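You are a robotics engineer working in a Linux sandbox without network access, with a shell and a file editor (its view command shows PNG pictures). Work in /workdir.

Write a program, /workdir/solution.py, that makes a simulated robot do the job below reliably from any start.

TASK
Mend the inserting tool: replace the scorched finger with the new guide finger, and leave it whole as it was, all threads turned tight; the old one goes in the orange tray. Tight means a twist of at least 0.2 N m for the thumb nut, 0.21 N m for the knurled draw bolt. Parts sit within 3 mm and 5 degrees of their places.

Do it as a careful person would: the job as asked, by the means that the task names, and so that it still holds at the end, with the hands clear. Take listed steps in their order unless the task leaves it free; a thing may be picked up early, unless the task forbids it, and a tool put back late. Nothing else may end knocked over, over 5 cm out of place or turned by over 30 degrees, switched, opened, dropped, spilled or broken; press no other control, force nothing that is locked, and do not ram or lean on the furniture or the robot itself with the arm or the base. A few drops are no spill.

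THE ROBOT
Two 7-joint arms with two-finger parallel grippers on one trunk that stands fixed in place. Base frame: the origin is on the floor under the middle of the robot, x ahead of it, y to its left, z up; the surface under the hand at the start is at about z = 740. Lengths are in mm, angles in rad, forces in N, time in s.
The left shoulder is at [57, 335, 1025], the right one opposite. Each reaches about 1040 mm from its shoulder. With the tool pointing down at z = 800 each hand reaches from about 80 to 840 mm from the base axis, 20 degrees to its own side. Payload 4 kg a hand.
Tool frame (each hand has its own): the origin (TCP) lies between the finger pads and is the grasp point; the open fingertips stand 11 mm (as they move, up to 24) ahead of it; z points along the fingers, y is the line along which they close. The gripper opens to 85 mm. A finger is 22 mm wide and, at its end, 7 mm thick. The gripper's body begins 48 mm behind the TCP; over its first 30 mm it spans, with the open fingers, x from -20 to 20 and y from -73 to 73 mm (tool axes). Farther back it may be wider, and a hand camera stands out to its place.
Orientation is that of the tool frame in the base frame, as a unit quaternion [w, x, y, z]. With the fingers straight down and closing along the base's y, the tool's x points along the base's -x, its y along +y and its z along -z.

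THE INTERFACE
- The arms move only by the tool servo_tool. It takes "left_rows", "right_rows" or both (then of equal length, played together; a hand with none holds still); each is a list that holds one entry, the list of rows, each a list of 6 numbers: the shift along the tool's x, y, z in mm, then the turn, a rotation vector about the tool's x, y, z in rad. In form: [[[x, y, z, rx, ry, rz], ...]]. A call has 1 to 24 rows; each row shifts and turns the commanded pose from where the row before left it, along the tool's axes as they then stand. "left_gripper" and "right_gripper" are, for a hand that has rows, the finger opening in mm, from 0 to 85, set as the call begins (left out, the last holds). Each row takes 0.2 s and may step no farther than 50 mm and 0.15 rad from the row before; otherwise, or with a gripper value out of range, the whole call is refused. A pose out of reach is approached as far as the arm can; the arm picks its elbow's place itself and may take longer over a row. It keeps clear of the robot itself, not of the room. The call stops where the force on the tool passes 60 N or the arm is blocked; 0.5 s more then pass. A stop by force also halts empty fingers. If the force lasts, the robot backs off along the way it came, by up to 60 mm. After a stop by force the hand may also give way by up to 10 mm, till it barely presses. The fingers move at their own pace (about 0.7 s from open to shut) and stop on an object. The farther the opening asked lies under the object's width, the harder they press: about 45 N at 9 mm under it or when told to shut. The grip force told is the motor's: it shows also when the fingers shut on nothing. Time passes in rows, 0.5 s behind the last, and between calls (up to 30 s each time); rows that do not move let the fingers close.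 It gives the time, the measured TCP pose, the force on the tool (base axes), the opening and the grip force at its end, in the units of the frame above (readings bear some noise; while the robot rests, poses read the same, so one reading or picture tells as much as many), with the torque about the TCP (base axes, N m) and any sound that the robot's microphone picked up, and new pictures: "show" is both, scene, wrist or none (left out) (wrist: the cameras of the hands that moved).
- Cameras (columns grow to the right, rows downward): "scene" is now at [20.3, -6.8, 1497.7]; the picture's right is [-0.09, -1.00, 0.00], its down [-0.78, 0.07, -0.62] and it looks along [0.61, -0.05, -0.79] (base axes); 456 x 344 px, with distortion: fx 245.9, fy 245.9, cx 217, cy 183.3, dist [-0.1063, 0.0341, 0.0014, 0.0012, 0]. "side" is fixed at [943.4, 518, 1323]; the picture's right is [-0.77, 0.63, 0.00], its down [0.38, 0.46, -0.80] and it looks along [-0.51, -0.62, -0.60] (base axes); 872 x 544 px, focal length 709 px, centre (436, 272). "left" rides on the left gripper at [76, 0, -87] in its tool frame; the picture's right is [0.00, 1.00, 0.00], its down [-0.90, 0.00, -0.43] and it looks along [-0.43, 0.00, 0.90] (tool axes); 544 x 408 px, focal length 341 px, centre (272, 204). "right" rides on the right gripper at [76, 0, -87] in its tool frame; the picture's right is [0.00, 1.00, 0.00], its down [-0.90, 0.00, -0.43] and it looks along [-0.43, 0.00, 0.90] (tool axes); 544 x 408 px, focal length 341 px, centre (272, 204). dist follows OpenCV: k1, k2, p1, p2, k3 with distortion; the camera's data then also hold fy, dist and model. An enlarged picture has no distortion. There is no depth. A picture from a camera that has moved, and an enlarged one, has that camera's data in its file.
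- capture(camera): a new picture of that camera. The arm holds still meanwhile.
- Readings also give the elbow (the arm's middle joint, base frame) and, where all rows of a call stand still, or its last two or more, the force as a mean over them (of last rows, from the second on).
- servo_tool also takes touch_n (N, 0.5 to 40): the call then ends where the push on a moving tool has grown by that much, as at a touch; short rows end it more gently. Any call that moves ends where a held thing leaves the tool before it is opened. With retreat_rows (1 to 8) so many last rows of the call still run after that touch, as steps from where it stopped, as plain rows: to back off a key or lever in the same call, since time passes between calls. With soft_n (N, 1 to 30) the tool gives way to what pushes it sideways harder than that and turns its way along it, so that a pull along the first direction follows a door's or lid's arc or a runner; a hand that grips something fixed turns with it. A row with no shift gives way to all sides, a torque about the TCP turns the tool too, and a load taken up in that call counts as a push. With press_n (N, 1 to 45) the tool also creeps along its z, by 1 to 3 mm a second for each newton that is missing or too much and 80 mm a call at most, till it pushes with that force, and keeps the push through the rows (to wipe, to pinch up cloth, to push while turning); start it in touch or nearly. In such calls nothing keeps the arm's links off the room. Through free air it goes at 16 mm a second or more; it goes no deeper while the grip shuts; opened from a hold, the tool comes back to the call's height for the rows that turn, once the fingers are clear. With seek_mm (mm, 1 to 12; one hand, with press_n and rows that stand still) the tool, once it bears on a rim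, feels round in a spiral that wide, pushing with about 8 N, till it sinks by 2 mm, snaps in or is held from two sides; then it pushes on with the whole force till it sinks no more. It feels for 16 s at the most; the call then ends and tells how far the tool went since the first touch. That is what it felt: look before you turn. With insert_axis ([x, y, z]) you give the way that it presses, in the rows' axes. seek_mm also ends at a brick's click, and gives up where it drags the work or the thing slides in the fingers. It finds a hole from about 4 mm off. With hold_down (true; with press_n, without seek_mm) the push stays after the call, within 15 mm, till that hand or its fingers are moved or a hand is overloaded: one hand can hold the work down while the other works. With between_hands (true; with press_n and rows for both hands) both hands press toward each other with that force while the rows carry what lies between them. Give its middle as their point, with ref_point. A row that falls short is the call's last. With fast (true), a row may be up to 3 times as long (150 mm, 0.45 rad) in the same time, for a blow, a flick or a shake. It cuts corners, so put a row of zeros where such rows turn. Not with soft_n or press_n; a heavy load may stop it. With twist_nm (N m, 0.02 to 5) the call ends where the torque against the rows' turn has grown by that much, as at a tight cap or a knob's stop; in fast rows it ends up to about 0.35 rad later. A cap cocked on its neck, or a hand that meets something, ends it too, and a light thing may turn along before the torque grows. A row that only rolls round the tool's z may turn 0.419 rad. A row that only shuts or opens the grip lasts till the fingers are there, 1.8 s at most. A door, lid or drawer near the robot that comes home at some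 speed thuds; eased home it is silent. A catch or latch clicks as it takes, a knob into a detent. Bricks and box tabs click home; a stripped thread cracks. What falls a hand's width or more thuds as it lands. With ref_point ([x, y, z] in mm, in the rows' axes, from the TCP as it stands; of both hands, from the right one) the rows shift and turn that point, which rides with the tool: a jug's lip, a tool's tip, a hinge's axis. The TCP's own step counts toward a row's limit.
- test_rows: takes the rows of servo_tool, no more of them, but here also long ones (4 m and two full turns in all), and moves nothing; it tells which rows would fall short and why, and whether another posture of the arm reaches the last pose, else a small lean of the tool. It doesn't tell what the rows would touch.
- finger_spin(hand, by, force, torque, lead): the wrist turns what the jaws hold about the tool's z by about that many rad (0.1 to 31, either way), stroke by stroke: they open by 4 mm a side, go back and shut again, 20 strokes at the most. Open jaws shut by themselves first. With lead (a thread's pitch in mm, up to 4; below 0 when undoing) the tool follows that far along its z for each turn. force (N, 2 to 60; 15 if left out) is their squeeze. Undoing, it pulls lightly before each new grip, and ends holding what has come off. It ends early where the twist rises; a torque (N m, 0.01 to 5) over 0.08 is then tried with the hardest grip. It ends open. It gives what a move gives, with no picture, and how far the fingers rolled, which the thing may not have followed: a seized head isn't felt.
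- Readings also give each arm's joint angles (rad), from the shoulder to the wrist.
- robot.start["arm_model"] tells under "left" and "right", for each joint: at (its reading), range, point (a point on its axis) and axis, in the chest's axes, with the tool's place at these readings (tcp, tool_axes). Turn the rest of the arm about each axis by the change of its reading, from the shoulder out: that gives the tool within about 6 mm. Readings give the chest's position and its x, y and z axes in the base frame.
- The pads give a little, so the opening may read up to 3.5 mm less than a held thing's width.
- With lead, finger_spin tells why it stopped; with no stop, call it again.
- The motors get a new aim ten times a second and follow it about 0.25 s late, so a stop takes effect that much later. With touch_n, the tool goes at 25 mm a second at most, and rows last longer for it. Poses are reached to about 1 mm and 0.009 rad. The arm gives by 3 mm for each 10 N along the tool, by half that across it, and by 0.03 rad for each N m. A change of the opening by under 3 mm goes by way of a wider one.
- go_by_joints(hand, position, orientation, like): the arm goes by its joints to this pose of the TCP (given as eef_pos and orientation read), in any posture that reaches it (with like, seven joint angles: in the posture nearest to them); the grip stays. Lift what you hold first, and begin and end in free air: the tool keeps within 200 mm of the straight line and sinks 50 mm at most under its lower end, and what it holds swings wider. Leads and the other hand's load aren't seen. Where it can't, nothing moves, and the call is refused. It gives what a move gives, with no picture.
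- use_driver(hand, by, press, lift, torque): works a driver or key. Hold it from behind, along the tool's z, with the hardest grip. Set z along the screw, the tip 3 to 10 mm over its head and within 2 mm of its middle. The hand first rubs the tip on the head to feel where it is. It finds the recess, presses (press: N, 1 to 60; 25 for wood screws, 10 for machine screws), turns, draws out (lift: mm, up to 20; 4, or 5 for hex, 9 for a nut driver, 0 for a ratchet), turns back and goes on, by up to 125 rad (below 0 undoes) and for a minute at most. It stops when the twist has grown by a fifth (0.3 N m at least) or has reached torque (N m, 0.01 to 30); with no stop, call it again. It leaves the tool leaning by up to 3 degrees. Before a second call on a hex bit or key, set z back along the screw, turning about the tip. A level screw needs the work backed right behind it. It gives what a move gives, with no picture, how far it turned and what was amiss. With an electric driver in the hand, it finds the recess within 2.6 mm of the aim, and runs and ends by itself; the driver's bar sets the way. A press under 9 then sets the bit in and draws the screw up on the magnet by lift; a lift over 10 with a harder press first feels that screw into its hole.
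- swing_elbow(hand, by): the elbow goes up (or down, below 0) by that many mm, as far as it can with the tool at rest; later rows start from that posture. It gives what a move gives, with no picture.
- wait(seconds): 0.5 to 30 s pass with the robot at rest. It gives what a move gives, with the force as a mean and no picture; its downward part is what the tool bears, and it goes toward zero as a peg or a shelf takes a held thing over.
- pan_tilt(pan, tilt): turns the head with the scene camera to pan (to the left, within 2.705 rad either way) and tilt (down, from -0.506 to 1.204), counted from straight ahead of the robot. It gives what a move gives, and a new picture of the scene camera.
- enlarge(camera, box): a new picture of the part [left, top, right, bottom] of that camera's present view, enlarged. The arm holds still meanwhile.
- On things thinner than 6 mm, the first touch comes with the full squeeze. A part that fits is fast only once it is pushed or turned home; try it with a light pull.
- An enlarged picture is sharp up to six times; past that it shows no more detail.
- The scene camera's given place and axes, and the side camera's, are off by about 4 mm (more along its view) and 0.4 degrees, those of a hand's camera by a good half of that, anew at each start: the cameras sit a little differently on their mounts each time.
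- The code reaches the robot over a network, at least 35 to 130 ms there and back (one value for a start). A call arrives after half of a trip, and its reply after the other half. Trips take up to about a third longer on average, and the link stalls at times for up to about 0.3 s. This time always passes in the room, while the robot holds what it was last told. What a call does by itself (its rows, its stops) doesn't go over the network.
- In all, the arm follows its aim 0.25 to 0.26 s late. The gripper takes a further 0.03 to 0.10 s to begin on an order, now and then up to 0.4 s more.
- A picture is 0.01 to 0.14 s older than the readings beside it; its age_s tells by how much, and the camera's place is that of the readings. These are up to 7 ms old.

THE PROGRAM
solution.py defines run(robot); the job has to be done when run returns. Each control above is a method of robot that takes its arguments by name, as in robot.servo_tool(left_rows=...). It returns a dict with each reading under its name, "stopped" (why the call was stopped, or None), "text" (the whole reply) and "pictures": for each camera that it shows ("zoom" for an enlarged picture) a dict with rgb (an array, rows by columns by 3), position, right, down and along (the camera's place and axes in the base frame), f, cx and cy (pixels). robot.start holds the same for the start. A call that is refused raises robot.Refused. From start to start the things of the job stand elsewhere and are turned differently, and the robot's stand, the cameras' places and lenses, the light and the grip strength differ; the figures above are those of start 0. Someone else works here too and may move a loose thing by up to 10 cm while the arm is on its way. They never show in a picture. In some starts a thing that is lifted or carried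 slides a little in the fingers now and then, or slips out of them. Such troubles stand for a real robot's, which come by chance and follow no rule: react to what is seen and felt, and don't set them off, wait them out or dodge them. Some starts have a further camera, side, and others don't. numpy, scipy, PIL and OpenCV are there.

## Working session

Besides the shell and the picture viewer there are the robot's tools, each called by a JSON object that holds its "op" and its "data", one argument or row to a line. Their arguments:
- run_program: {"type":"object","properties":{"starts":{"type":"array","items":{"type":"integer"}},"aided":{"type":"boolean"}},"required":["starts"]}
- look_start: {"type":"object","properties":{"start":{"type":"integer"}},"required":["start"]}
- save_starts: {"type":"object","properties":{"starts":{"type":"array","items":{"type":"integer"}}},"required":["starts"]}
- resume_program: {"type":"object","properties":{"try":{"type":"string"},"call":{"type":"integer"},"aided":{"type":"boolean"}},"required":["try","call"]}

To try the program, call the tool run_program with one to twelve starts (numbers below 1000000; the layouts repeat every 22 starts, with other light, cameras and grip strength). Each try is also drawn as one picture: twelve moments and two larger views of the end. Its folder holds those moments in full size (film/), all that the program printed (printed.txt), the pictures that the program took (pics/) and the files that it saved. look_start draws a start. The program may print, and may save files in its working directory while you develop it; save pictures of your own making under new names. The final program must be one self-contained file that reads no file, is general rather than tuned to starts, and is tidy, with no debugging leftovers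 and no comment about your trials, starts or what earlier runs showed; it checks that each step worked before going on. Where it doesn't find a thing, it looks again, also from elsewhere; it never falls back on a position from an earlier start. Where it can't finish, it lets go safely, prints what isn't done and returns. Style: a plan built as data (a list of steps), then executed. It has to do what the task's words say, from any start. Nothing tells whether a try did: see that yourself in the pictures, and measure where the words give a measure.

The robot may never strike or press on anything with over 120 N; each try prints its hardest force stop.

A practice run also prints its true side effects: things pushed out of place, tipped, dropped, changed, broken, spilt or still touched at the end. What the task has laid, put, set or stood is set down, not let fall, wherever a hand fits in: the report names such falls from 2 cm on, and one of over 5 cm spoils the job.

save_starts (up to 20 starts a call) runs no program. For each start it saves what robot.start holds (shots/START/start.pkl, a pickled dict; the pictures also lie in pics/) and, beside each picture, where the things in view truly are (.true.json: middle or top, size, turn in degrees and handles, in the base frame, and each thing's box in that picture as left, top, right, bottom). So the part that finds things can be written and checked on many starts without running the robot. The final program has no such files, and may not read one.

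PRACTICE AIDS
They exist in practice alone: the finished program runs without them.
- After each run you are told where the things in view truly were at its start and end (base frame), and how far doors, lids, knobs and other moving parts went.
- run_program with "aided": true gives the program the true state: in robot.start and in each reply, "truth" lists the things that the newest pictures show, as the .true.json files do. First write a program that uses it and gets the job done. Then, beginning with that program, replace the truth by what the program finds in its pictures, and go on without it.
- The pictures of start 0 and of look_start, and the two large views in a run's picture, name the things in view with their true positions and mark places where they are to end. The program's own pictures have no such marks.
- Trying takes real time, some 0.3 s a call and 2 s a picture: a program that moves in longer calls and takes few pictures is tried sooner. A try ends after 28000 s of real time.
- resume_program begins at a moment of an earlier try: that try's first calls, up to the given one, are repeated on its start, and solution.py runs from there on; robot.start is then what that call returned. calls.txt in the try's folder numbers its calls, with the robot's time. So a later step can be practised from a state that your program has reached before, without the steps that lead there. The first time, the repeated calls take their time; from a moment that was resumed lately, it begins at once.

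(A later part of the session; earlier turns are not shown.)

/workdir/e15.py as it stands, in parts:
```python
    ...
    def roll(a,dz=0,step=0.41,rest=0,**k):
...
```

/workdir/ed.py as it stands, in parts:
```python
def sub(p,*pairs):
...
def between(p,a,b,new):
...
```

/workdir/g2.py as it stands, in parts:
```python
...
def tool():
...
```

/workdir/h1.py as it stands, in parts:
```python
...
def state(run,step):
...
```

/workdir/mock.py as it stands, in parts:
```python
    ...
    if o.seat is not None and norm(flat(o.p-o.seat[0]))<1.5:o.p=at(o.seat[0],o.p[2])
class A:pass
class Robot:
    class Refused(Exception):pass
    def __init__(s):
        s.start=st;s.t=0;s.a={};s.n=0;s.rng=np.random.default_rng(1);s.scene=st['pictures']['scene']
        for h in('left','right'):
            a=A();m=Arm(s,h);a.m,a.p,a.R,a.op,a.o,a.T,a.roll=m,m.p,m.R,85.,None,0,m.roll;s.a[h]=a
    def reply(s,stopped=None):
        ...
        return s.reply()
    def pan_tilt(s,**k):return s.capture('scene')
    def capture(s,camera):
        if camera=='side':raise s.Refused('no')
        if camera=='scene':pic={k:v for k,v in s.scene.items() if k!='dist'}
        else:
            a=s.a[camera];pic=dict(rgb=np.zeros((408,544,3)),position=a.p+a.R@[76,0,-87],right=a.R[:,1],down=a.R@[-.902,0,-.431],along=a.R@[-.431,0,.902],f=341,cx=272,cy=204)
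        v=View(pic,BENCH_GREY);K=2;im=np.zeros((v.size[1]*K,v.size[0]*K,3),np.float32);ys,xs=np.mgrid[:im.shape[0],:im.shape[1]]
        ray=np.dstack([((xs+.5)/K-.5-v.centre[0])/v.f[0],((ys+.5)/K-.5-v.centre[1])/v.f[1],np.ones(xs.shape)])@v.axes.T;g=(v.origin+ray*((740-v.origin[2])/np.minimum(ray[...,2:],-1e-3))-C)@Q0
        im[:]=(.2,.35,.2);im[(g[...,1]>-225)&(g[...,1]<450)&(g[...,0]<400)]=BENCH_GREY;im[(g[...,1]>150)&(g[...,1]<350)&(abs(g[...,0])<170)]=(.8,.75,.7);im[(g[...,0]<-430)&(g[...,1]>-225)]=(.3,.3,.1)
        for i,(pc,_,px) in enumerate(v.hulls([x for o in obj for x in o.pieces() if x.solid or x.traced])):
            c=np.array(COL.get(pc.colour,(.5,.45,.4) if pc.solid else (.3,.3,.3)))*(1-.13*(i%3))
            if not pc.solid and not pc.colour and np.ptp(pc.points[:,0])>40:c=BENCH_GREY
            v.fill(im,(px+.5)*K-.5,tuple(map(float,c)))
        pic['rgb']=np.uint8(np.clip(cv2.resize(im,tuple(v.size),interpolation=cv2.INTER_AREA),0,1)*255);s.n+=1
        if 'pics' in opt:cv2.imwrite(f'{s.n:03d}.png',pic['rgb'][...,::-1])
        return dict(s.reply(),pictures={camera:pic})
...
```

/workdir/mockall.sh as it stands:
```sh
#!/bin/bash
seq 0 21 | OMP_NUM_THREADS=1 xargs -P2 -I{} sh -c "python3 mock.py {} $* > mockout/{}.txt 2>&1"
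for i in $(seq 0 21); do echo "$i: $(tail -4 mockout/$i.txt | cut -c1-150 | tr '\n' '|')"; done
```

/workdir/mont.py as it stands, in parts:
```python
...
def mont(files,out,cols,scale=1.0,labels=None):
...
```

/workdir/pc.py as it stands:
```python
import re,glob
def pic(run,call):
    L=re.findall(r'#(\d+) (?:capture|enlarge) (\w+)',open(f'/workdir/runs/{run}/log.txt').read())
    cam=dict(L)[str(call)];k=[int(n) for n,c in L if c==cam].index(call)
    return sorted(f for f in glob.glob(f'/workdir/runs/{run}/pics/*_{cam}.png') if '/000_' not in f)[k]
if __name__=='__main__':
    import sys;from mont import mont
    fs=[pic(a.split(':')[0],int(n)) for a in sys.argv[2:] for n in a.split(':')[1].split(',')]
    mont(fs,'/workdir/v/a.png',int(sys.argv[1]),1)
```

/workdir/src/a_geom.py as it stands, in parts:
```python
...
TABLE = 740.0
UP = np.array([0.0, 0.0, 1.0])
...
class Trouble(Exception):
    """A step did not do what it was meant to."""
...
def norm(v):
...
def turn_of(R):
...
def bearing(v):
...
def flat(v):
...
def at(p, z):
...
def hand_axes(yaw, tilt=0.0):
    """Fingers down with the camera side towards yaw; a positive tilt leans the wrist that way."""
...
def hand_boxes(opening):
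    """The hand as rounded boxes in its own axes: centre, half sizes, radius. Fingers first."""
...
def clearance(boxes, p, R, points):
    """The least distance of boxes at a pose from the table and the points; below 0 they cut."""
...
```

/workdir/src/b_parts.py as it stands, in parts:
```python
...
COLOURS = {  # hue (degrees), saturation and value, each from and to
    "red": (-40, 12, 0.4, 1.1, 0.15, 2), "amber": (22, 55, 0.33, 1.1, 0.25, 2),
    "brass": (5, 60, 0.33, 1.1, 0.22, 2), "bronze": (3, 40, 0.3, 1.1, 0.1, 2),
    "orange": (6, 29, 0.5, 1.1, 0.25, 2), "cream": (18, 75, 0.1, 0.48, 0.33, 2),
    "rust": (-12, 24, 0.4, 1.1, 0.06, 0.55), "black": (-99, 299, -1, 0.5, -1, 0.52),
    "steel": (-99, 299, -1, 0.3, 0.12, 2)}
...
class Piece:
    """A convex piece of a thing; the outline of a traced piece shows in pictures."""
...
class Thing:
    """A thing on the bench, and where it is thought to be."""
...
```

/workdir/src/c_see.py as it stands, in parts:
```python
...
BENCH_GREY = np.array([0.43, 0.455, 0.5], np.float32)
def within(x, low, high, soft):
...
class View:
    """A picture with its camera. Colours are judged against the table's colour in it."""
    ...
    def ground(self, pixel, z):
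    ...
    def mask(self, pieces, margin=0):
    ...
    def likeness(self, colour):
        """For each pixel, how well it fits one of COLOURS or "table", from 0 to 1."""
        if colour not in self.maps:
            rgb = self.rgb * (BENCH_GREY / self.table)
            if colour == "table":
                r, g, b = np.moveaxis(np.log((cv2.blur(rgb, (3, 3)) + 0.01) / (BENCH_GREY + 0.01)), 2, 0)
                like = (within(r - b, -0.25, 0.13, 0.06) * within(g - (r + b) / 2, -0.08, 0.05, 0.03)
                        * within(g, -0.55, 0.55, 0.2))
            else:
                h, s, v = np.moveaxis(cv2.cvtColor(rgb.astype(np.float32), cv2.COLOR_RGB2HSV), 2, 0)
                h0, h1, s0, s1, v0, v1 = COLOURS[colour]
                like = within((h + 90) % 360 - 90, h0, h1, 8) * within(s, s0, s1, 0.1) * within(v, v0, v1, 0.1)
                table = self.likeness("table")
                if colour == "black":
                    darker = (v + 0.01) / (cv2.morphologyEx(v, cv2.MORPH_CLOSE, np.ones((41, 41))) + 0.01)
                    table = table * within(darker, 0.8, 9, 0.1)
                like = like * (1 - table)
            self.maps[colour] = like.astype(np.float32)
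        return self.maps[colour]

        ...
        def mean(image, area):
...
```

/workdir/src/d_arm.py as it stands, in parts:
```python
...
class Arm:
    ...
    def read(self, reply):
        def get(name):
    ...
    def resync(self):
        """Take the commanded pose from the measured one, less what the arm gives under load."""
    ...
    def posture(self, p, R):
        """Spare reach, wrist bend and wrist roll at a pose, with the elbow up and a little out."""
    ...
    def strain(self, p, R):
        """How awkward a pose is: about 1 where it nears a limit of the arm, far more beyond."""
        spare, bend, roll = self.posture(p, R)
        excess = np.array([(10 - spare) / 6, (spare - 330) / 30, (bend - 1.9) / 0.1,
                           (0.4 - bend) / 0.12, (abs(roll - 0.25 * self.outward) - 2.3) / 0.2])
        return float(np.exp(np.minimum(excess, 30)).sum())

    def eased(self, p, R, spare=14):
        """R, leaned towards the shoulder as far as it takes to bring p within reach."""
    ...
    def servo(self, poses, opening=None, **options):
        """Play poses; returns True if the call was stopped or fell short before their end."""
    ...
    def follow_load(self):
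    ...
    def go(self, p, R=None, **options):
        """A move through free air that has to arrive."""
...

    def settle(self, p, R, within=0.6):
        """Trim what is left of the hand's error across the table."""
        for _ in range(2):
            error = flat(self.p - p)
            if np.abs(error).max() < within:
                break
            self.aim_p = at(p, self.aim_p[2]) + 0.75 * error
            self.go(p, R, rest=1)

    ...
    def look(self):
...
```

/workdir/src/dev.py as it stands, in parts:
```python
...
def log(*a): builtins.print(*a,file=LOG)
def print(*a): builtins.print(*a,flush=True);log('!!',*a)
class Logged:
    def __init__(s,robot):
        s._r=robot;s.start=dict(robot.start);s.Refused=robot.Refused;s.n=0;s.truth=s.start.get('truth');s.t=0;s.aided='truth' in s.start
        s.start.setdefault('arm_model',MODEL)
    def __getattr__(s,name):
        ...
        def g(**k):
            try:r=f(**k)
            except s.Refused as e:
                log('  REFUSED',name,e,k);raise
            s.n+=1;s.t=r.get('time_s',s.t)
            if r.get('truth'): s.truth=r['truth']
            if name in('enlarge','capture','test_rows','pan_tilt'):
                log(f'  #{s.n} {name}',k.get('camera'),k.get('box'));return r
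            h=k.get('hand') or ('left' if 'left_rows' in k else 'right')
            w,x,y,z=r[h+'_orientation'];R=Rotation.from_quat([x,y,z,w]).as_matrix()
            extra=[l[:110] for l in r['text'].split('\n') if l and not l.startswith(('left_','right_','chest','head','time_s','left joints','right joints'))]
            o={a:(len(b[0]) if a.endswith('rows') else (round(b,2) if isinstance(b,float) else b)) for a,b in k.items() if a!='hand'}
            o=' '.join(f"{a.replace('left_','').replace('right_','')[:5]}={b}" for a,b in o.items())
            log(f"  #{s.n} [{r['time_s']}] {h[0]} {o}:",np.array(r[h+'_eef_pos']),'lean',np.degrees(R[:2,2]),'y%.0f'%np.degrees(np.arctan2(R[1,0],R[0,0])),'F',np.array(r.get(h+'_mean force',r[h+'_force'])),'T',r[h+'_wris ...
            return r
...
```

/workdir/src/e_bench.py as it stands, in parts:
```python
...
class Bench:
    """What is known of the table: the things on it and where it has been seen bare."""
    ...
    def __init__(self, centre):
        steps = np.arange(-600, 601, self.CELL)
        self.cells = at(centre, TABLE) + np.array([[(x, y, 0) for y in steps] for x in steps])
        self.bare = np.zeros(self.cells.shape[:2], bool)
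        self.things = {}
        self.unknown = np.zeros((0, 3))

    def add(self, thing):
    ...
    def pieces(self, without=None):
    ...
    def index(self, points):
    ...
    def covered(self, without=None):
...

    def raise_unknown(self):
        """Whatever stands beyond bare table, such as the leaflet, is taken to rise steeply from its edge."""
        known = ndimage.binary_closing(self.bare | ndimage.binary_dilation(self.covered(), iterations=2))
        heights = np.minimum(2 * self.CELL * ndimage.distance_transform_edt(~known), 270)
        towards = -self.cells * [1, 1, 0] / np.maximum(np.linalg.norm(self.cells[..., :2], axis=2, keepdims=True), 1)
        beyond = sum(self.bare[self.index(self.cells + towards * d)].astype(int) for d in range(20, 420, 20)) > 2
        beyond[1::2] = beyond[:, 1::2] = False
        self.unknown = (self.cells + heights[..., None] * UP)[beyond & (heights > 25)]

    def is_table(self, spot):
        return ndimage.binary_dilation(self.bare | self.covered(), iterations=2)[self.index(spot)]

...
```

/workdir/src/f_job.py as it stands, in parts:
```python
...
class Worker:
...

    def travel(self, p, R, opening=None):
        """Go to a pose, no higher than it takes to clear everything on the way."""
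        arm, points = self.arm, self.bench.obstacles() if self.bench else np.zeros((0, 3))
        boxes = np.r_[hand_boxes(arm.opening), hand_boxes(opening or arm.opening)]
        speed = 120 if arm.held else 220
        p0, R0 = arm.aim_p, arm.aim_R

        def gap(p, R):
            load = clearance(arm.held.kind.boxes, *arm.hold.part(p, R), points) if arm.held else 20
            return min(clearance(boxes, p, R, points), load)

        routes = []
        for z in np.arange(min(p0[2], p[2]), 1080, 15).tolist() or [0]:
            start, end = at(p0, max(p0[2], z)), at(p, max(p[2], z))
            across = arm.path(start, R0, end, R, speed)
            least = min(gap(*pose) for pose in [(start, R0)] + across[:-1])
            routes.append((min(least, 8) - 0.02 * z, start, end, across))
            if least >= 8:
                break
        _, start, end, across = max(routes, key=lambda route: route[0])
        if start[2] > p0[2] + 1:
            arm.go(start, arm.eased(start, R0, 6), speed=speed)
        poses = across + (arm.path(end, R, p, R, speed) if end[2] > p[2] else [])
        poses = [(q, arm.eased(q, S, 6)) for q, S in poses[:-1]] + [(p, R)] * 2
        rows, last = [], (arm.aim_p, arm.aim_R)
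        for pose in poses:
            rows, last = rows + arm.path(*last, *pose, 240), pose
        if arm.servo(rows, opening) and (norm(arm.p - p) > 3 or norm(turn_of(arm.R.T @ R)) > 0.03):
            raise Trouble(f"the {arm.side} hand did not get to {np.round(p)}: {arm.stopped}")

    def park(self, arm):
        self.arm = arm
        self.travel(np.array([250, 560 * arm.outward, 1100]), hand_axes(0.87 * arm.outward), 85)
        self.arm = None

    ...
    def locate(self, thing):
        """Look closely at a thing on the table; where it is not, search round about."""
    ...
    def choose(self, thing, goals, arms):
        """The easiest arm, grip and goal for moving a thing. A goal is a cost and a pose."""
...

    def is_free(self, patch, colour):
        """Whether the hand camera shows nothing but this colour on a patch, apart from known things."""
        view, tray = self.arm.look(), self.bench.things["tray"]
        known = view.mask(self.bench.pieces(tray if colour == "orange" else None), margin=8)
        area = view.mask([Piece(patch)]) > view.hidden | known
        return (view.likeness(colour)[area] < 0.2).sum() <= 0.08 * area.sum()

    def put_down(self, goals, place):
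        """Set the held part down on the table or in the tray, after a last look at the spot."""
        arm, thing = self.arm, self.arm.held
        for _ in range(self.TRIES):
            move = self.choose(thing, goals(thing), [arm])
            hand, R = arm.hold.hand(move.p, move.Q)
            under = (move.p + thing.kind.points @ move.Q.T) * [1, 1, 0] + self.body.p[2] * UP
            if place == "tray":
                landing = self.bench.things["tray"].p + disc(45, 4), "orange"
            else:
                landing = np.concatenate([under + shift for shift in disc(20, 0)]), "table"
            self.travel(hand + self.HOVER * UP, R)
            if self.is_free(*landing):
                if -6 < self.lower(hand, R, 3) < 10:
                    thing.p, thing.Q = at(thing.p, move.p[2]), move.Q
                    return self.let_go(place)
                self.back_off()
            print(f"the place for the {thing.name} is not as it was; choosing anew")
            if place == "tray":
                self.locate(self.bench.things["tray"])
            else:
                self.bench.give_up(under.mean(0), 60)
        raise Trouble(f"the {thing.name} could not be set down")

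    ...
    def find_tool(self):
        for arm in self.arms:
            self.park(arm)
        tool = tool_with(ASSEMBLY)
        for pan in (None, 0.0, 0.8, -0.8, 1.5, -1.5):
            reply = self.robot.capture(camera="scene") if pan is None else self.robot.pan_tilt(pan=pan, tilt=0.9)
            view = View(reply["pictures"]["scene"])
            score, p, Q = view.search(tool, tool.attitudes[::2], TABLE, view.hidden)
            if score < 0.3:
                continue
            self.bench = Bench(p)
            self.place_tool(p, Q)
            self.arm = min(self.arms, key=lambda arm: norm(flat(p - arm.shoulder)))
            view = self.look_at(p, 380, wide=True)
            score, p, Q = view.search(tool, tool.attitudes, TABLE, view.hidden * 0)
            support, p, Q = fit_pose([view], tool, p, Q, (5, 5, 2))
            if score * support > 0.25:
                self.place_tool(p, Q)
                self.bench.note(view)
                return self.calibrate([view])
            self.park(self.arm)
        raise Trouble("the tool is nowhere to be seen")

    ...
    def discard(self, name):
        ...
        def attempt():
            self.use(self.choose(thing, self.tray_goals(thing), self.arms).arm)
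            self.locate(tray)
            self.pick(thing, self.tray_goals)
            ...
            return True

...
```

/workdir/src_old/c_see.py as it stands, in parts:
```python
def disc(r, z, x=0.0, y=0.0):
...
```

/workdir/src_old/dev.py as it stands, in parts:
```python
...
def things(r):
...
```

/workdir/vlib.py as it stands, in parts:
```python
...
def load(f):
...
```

View /workdir/v/b.png

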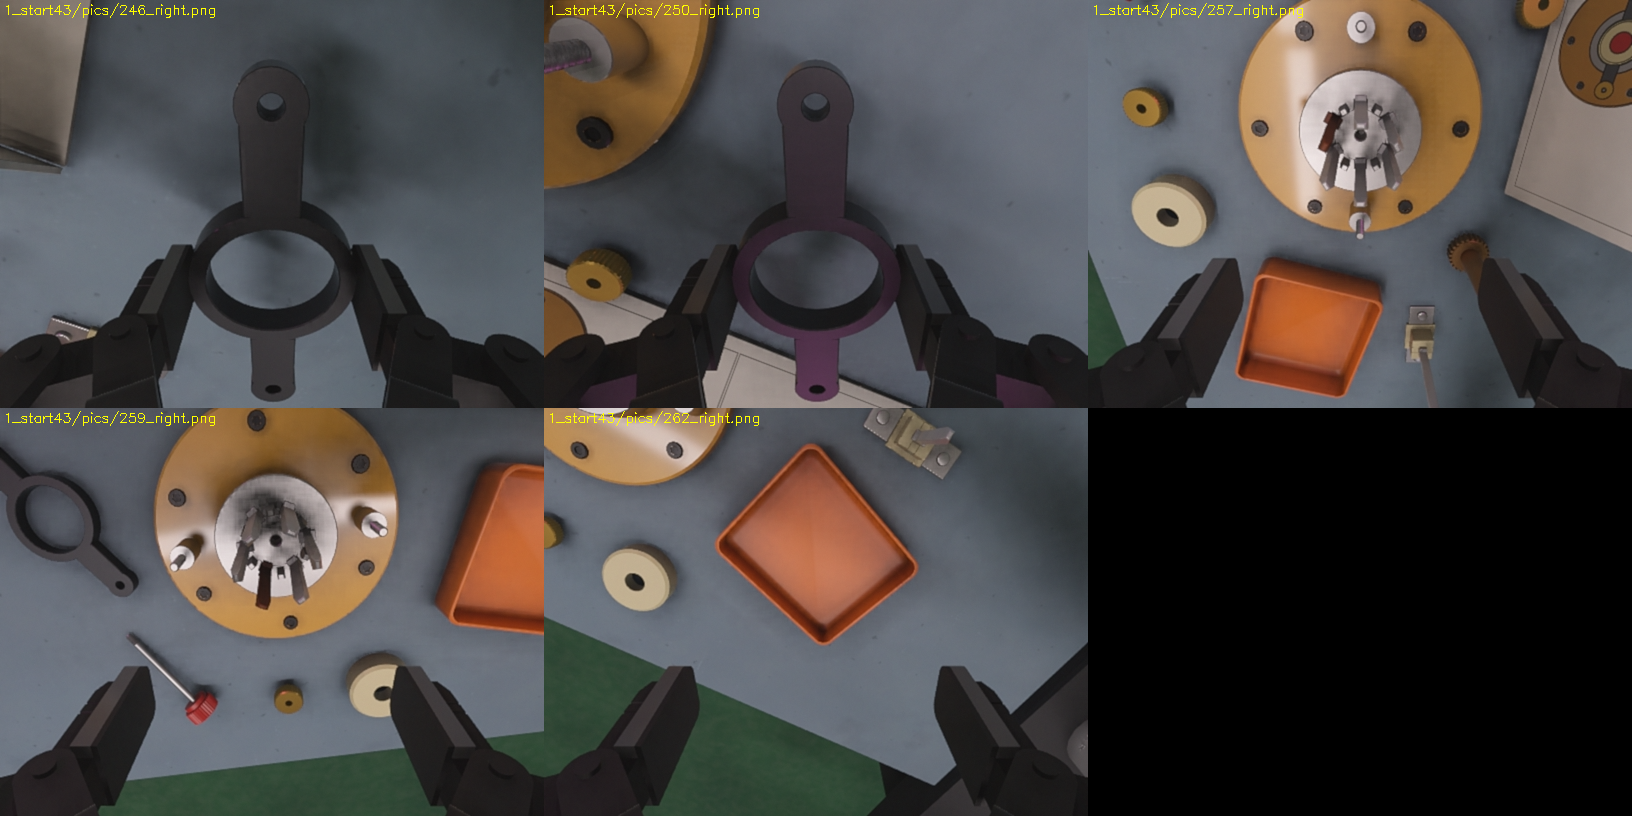

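```bash
cd /workdir && awk '/^=== 12 /{f=1} /^=== 13 /{f=0} f' runs/031_start42/log.txt | grep -v "^> fit" | sed -e 's/F \[[^]]*\] T [^ ]* //' | cut -c1-200; python3 - <<'E'
import pickle,numpy as np
np.set_printoptions(precision=2,suppress=True,linewidth=200)
m=pickle.load(open('/workdir/shots/0/start.pkl','rb'))['arm_model']
for s in m:
    print(s);[print(k,np.array(v).tolist()) for k,v in m[s].items()]
E
```

```text
=== 12 discard ['scorched finger'] call 218 t=498.8
> choose scorched finger cost 2.3 left gripyaw 90 tilt 6 off [ 0.   1.5 76.4] to [ 812.3 -210.9  744. ] yaw -90 tilt 62 posture [65.4  1.3  1.5] [41.2  0.9 -1.7] 0.2s
  #219 [502.1] l rows=11 gripp=85.0: [ 674.2 -138.1  900. ] lean [ 28.8 -21.7] y-173 op 85.1 0 j7 2.7 el [ 296  127 1308]
  #220 capture left None
> located tray [ 770.7 -209.8  737.6] TRUE-belief [-0.7  1.8  5.4] at [770.0, -208.0, 758.0] yaw 82.0 (belief 82) tilt 3
> choose scorched finger cost 2.3 left gripyaw 90 tilt 6 off [ 0.   1.5 76.4] to [ 809.7 -209.8  744.6] yaw -90 tilt 62 posture [65.4  1.3  1.5] [43.7  0.9 -1.7] 0.2s
> choose scorched finger cost 2.3 left gripyaw 90 tilt 6 off [ 0.   1.5 76.4] to [ 809.7 -209.8  744.6] yaw -90 tilt 62 posture [65.4  1.3  1.5] [43.7  0.9 -1.7] 0.2s
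  #221 capture side None
> take scorched finger tool 
  #222 [505.3] l rows=11 gripp=14.0: [686.4 108.1 869.8] lean [3.  5.2] y-120 op 14.2 0 j7 1.9 el [ 366  143 1243]
  #223 [507.5] l rows=8 touch=5: [686.1 108.3 832.6] lean [2.9 5.2] y-120 op 14.2 0 j7 1.9 el [ 372  137 1227]
  #224 [508.6] l rows=1 gripp=0.0: [686.1 108.2 832.8] lean [2.9 5.2] y-120 op 4.7 34 j7 1.9 el [ 372  137 1227]
  #225 [512.2] l rows=15 touch=8: [685.7 107.6 904.9] lean [2.9 5.2] y-120 op 4.7 34 j7 1.9 el [ 366  150 1250]
> taken scorched finger 
> choose scorched finger cost 1.0 left gripyaw 90 tilt 6 off [-0.   1.4 74.8] to [ 809.7 -209.8  744.6] yaw -90 tilt 62 posture [49.4  1.4  1.6] [42.9  0.9 -1.7] 0.0s
  #226 [513.5] l rows=1: [686.3 106.6 920.8] lean [2.9 5.2] y-120 op 4.7 34 j7 1.9 el [ 366  154 1248]
  #227 [518.8] l rows=24: [ 744.  -210.2  816. ] lean [47.5 -0.1] y-0 op 4.7 34 j7 -0.9 el [ 215  -62 1038]
  #228 capture left None
> lower TRUE-belief [-0.2  0.3 -0.9] at [775.0, -210.0, 797.0] yaw -90.0 (belief -90) tilt 62
  #229 [520.9] l rows=7 touch=3: [ 744.  -209.8  787.2] lean [47.5 -0.1] y-0 op 4.7 34 j7 -0.9 el [ 216  -61 1018]
  #230 [522.4] l rows=7 touch=3: [ 744.5 -209.5  784.3] lean [47.7 -0.1] y-0 op 4.7 34 j7 -0.9 el [ 215  -60 1015] stopped in row 5 (left hand): the force on the tool changed by as much as was asked; 
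> height 3.3
  #231 [523.4] l rows=1 gripp=14.0: [ 744.2 -209.   784.2] lean [47.7 -0.1] y-0 op 14.2 0 j7 -0.9 el [ 215  -60 1015]
  #232 [524.5] l rows=3: [ 743.7 -209.5  818.3] lean [47.4 -0.3] y0 op 14.2 0 j7 -0.9 el [ 215  -60 1043]
> released scorched finger TRUE-belief [ -0.9  -1.4 -12.8] at [775.0, -211.0, 750.0] yaw -90.0 (belief -90) tilt 90
left
at [-0.55117, 0.62064, -1.28875, 1.50343, 0.5969, 1.46346, 2.3911]
range [[-3.05433, 3.05433], [-2.19911, 2.19911], [-3.05433, 3.05433], [0.03491, 2.53073], [-3.05433, 3.05433], [-2.04204, 2.04204], [-3.05433, 3.05433]]
point [[60.0, 330.0, -128.4], [57.2, 334.6, 0.0], [158.1, 404.1, 171.1], [259.0, 464.0, 345.9], [407.3, 318.7, 327.2], [484.3, 246.8, 315.9], [484.3, 246.7, 148.4]]
axis [[0.0, 0.0, -1.0], [-0.5237, 0.8519, 0.0], [0.4954, 0.3046, 0.8135], [0.5199, 0.6463, -0.5586], [0.7277, -0.6776, -0.1068], [0.6815, 0.7318, 0.0003], [0.0004, 0.0, -1.0]]
slides [False, False, False, False, False, False, False]
tcp [484.3, 246.7, 6.4]
tool_axes [[-1.0, -0.0007, -0.0004], [-0.0007, 1.0, 0.0], [0.0004, 0.0, -1.0]]
right
at [0.00017, 0.53477, -0.63163, 1.29329, 0.30962, 1.41023, 2.52881]
range [[-3.05433, 3.05433], [-2.19911, 2.19911], [-3.05433, 3.05433], [0.03491, 2.53073], [-3.05433, 3.05433], [-2.04204, 2.04204], [-3.05433, 3.05433]]
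point [[60.0, -330.0, -128.4], [60.0, -335.4, 0.0], [167.2, -341.7, 181.0], [271.2, -336.6, 363.9], [436.2, -213.0, 332.5], [521.7, -152.7, 315.6], [521.6, -152.6, 148.2]]
axis [[0.0, 0.0, 1.0], [-0.0002, 1.0, 0.0], [-0.5096, -0.0001, -0.8604], [-0.5082, 0.807, 0.3009], [-0.8074, -0.568, 0.1598], [-0.5754, 0.8179, 0.0], [-0.0001, -0.0001, 1.0]]
slides [False, False, False, False, False, False, False]
tcp [521.6, -152.6, 6.1]
tool_axes [[-1.0, -0.0003, -0.0001], [-0.0003, 1.0, 0.0001], [0.0001, 0.0001, -1.0]]
```

```bash
cd /workdir && cat > t1.py <<'E'
from vlib import *
for f in('d_arm','e_bench'):exec(open(f'src/{f}.py').read())
v=View(load('runs/031_start43/pics/000_side.png'))
c=[v.ground(np.array(px)/.6,z) for px,z in(((219,123),741),((350,190),741),((248,14),1005),((402,62),1005))];print(np.array(c))
s,t=np.meshgrid(np.linspace(0,1,90),np.linspace(0,1,60));s,t=s.ravel()[:,None],t.ravel()[:,None]
P=(c[0]*(1-s)+c[1]*s)*(1-t)+(c[2]*(1-s)+c[3]*s)*t
for u in np.linspace(0,1,13):
    p=np.array([403,-599,842])+u*np.array([400,161,0])
    print(round(u,2),[round(clearance(hand_boxes(59),p,hand_axes(np.radians(-60+sg*180*u),0.087),P)) for sg in(1,-1)])
E
python3 t1.py
```

```text
[[ 922.85 -545.73  741.  ]
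 [ 497.7  -584.54  741.  ]
 [ 950.9  -686.52 1005.  ]
 [ 512.   -729.6  1005.  ]]
0.0 [20, 20]
0.08 [6, 20]
0.17 [20, 16]
0.25 [20, 18]
0.33 [20, 20]
0.42 [20, 20]
0.5 [20, 20]
0.58 [20, 20]
0.67 [20, 20]
0.75 [20, 20]
0.83 [20, 20]
0.92 [20, 20]
1.0 [20, 20]
```

```bash
cd /workdir && python3 - <<'E'
from ed import *
sub('c_see.py','''        """For each pixel, how well it fits one of COLOURS or "table", from 0 to 1."""''','''        """For each pixel, how well it fits one of COLOURS, "table" or "warm", from 0 to 1."""''',
'''            if colour == "table":
                r, g, b = np.moveaxis(np.log((cv2.blur(rgb, (3, 3)) + 0.01) / (BENCH_GREY + 0.01)), 2, 0)
''','''            r, g, b = np.moveaxis(np.log((cv2.blur(rgb, (3, 3)) + 0.01) / (BENCH_GREY + 0.01)), 2, 0)
            if colour == "warm":
                like = within(r - b, 0.38, 9, 0.1)
            elif colour == "table":
''')
between('f_job.py','    def is_free(self, patch, colour):','    def put_down','''    def warmth(self, patch, without=None):
        """The share of a patch on which the hand camera sees warm colours, known things apart."""
        view = self.arm.look()
        area = view.mask([Piece(patch)]) > view.hidden | view.mask(self.bench.pieces(without), margin=8)
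        return view.likeness("warm")[area].mean() if area.any() else float(without is not None)

''')
between('f_job.py','            under = (move.p','                if -6 < self.lower','''            under = (move.p + thing.kind.points @ move.Q.T) * [1, 1, 0] + self.body.p[2] * UP
            self.travel(hand + self.HOVER * UP, R)
            if place == "tray":
                as_expected = self.warmth(tray.p + disc(45, 4), tray) > 0.92
            else:
                as_expected = self.warmth(np.concatenate([under + shift for shift in disc(20, 0)])) < 0.08
            if as_expected:
''')
sub('f_job.py','''        arm, thing = self.arm, self.arm.held
        for _ in range(self.TRIES):
            move = self.choose(thing, goals(thing), [arm])''','''        arm, thing, tray = self.arm, self.arm.held, self.bench.things["tray"]
        for _ in range(self.TRIES):
            move = self.choose(thing, goals(thing), [arm])''','''                self.locate(self.bench.things["tray"])''','''                self.locate(tray)''')
between('e_bench.py','    def raise_unknown(self):','    def is_table','''    def count_along(self, marked, aim, distances):
        """For each cell, how many marked cells lie at these distances on its way to a point."""
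        way = at(aim, TABLE) - self.cells
        way /= np.maximum(np.linalg.norm(way, axis=2, keepdims=True), 1)
        return np.sum([marked[self.index(self.cells + way * d)] for d in distances], 0)

    def raise_unknown(self):
        """Whatever stands beyond bare table, such as the leaflet, is taken to rise steeply away from the tool."""
        unknown = ~ndimage.binary_closing(self.bare | ndimage.binary_dilation(self.covered(), iterations=2))
        unknown &= self.count_along(self.bare, np.zeros(3), range(20, 420, 20)) > 2
        heights = ndimage.grey_dilation(20 * unknown * self.count_along(unknown, self.centre, range(0, 140, 10)), 5)
        self.unknown = (self.cells + heights[..., None] * UP)[::2, ::2][heights[::2, ::2] > 45]

''')
sub('e_bench.py','''        self.cells = at(centre''','''        self.centre = centre
        self.cells = at(centre''')
sub('d_arm.py','''        excess = np.array([(10 - spare) / 6, (spare - 330) / 30, (bend - 1.9) / 0.1,
                           (0.4 - bend) / 0.12, (abs(roll - 0.25 * self.outward) - 2.3) / 0.2])''','''        across = -self.outward * bearing(p - self.wrist * R[:, 2] - self.shoulder)
        excess = np.array([(10 - spare) / 6, 3 - spare, (spare - 330) / 30, (across - 0.88) / 0.07, (bend - 1.9) / 0.1,
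                           (0.4 - bend) / 0.12, (abs(roll - 0.25 * self.outward) - 2.3) / 0.2])''',
'''    def settle(self''','''    def unwind(self):
        """From high over the table, go by the joints to the arm's plainest posture."""
        self.read(self.robot.go_by_joints(hand=self.side, position=at(self.shoulder + [440, 0, 0], 1090).tolist(),
                                          orientation=[0, 1, 0, 0], like=[0, 0.5, -0.3, 1.3, 0.2, 1.4, 0]))
        self.resync()
        self.follow_load()

    def settle(self''')
sub('f_job.py','''    def travel(self, p, R, opening=None):
        """Go to a pose, no higher than it takes to clear everything on the way."""
''','''    def travel(self, p, R, opening=None):
        """Go to a pose; where a joint comes to its end on the way, begin again from a plain posture."""
        arm = self.arm
        if self.cross(p, R, opening):
            return
        if arm.stopped == "out of reach":
            high = at(arm.p + 0.25 * (arm.shoulder - arm.p), 1070)
            arm.move(at(arm.p, 950), arm.eased(at(arm.p, 950), arm.R))
            arm.move(high, arm.eased(high, arm.R))
            if arm.p[2] > 1040:
                arm.unwind()
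                if self.cross(p, R, opening):
                    return
        raise Trouble(f"the {arm.side} hand did not get to {np.round(p)}: {arm.stopped}")

    def cross(self, p, R, opening):
        """Go to a pose, no higher than it takes to clear everything on the way. Returns whether it arrived."""
''','''            arm.go(start, arm.eased(start, R0, 6), speed=speed)
''','''            arm.go(start, arm.eased(start, R0, 6), speed=speed)
''','''        if arm.servo(rows, opening) and (norm(arm.p - p) > 3 or norm(turn_of(arm.R.T @ R)) > 0.03):
            raise Trouble(f"the {arm.side} hand did not get to {np.round(p)}: {arm.stopped}")
''','''        return not arm.servo(rows, opening) or norm(arm.p - p) < 3 and norm(turn_of(arm.R.T @ R)) < 0.03
''','''            self.arm = arm
        if arm.mount''','''            self.arm = arm
            arm.unwind()
        if arm.mount''','''            self.arm = min(self.arms, key=lambda arm: norm(flat(p - arm.shoulder)))
''','''            self.arm = min(self.arms, key=lambda arm: norm(flat(p - arm.shoulder)))
            self.arm.unwind()
''')
sub('dev.py',"""'j7 %.1f'%r[h+'_joint angles'][6],'el',""","""'j7 %.1f'%r[h+'_joint angles'][6],'el',np.round(10*np.array(r[h+'_joint angles'][:3])).astype(int),""",
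"""            if r.get('truth'): s.truth=r['truth']
""","""            if r.get('truth'):
                s.truth=r['truth']
                for t in s.truth:
                    if 'centre' in t and ('leaflet' in t['name'] or 'tray' in t['name']):
                        o=s.seen.setdefault(t['name'],t['centre'])
                        if 2<norm(np.array(o)-t['centre'])<200:print('MOVED',t['name'],o,t['centre'],'by call',s.n);s.seen[t['name']]=t['centre']
""","s.n=0;s.truth","s.n=0;s.seen={};s.truth")
s=open('mock.py').read()
s=s.replace("    def pan_tilt(","""    def go_by_joints(s,hand,position,orientation,like):
        a=s.a[hand];a.p=np.array(position);a.R=Rotation.from_quat(np.roll(orientation,-1)).as_matrix();a.roll=a.m.posture(a.p,a.R)[2];s.t+=3;return s.reply()
    def pan_tilt(""")
s=s.replace("        for i,(pc,_,px) in","""        if BARE is not None:
            w=(g@Q0.T+C-BC)[...,:2]/10+60;k=np.clip(np.round(w).astype(int),0,120);im[:]=(.2,.35,.2);im[BARE[k[...,0],k[...,1]]]=BENCH_GREY
        for i,(pc,_,px) in""")
s=s.replace("class A:pass","""class A:pass
BARE=None
for f in sorted(glob.glob('/workdir/runs/0[2-9]*_start*/states.pkl')):
    if int(f.split('start')[1].split('/')[0])%22==L:
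        d=pickle.load(open(f,'rb')).get(2)
        if d:BC,b,th=d[2]['bench'];BARE=np.unpackbits(b)[:121*121].reshape(121,121)>0;bb=Bench(BC);[bb.add(Thing(n,getattr(S,k),p,Q)) for n,k,p,Q,_,_ in th];BARE|=ndimage.binary_dilation(bb.covered(),iterations=2)""")
open('mock.py','w').write(s)
E
sed -i 's/ el \\\[\[^]\]\*\\\]/ el \\[[^]]*\\] \\[[^]]*\\]/' sl.sh; cat sl.sh; python3 - <<'E'
exec(open('/workdir/src/a_geom.py').read());print(Rotation.from_matrix(hand_axes(0)).as_quat())
E
python3 mk.py; ./mockall.sh
```

```text
#!/bin/bash
# sl.sh run from to
awk -v a="^=== $2 " -v b="^=== $3 " '$0~a{f=1} $0~b{f=0} f' runs/$1/log.txt | sed -e 's/ el \[[^]]*\] \[[^]]*\]//' -e 's/stopped in row/STOP/' -e 's/([a-z]* hand): the force on the tool changed.*//' -e 's/([a-z]* hand): the torque grew.*/tq/' | cut -c1-${4:-175}
[1. 0. 0. 0.]
0: done 792.2 442 {'draw bolt': 32, 'first nut': 41, 'second nut': 41}|layout 0 OK|
1: done 782.4 438 {'draw bolt': 32, 'first nut': 41, 'second nut': 41}|layout 1 OK|
2: done 773.4 437 {'draw bolt': 32, 'first nut': 41, 'second nut': 41}|layout 2 OK|
3: done 785.6 437 {'draw bolt': 32, 'first nut': 41, 'second nut': 41}|layout 3 OK|
4: done 800.0 443 {'draw bolt': 32, 'first nut': 41, 'second nut': 41}|layout 4 OK|
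5: done 794.8 443 {'draw bolt': 32, 'first nut': 41, 'second nut': 41}|layout 5 OK|
6: done 786.4 442 {'draw bolt': 32, 'first nut': 41, 'second nut': 41}|layout 6 OK|
7: done 815.2 449 {'draw bolt': 32, 'first nut': 41, 'second nut': 41}|layout 7 OK|
8: done 838.0 460 {'draw bolt': 32, 'first nut': 41, 'second nut': 41}|layout 8 OK|
9: done 795.4 440 {'draw bolt': 32, 'first nut': 41, 'second nut': 41}|layout 9 OK|
10: done 794.2 440 {'draw bolt': 32, 'first nut': 41, 'second nut': 41}|layout 10 OK|
11: done 794.6 440 {'draw bolt': 32, 'first nut': 41, 'second nut': 41}|layout 11 OK|
12: done 794.6 441 {'draw bolt': 32, 'first nut': 41, 'second nut': 41}|layout 12 OK|
13: done 774.2 435 {'draw bolt': 32, 'first nut': 41, 'second nut': 41}|layout 13 OK|
14: done 789.2 440 {'draw bolt': 32, 'first nut': 41, 'second nut': 41}|layout 14 OK|
15: done 783.2 437 {'draw bolt': 32, 'first nut': 41, 'second nut': 41}|layout 15 OK|
16: done 789.6 439 {'draw bolt': 32, 'first nut': 41, 'second nut': 41}|layout 16 OK|
17: done 775.2 434 {'draw bolt': 32, 'first nut': 41, 'second nut': 41}|layout 17 OK|
18: done 794.2 440 {'draw bolt': 32, 'first nut': 41, 'second nut': 41}|layout 18 OK|
19: done 777.2 437 {'draw bolt': 32, 'first nut': 41, 'second nut': 41}|layout 19 OK|
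20: done 813.0 452 {'draw bolt': 32, 'first nut': 41, 'second nut': 41}|layout 20 OK|
21: done 773.4 438 {'draw bolt': 32, 'first nut': 41, 'second nut': 41}|layout 21 OK|
```

```bash
cd /workdir && cat > t2.py <<'E'
from h1 import *
from pc import pic
ims=[]
for run,calls in (('031_start23',(234,)),('031_start24',(73,75,209)),('031_start26',(79,81)),('031_start27',(184,207)),('031_start43',(205,))):
    for c in calls:
        f=pic(run,c);m,t,s=state(run,2)['arms']['right' in f];v=View(load(f),t)
        ims.append(np.uint8(255*(v.rgb[...,::-1]*.6+.4*v.likeness('warm')[...,None]*[0,1,1])))
mont(ims,'v/a.png',3,0.7)
E
python3 t2.py
```

```text
(no output)
```

View /workdir/v/a.png

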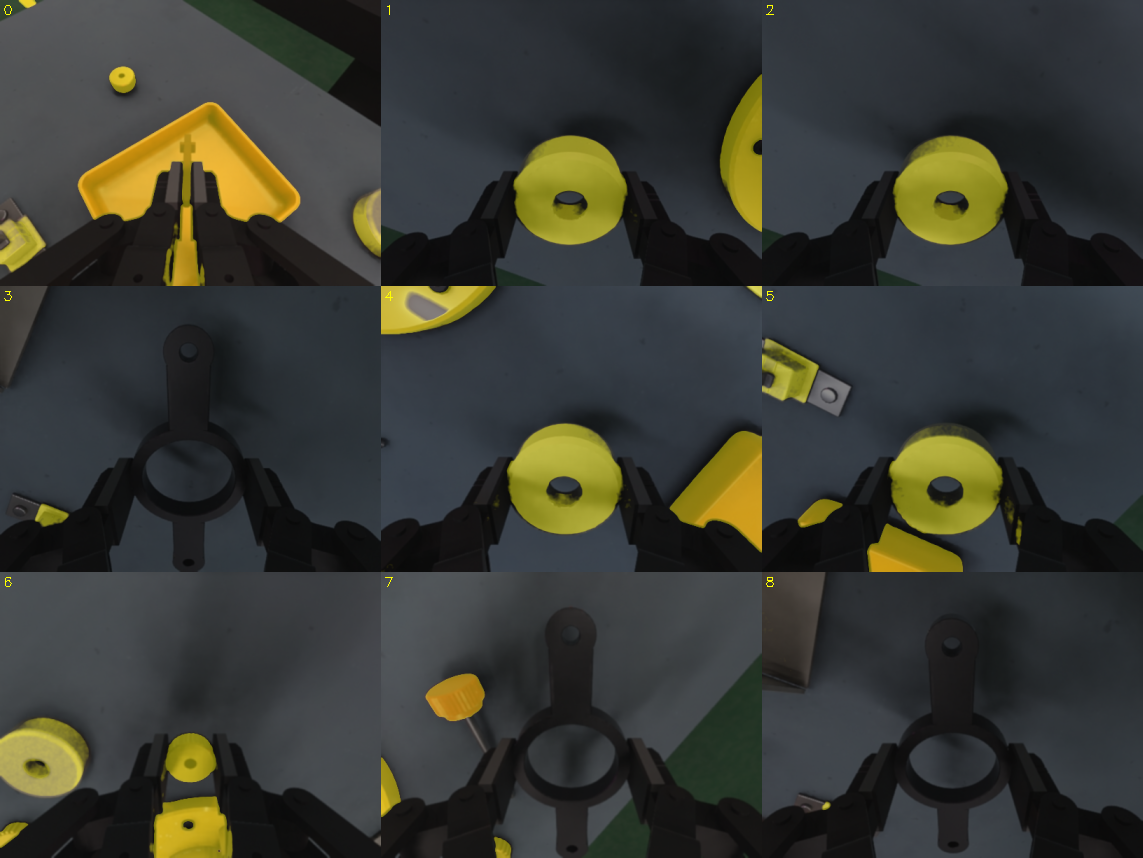

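```bash
cd /workdir && sed -i 's/tray) > 0.92/tray) > 0.85/' src/f_job.py && python3 mk.py
```

```text
(no output)
```

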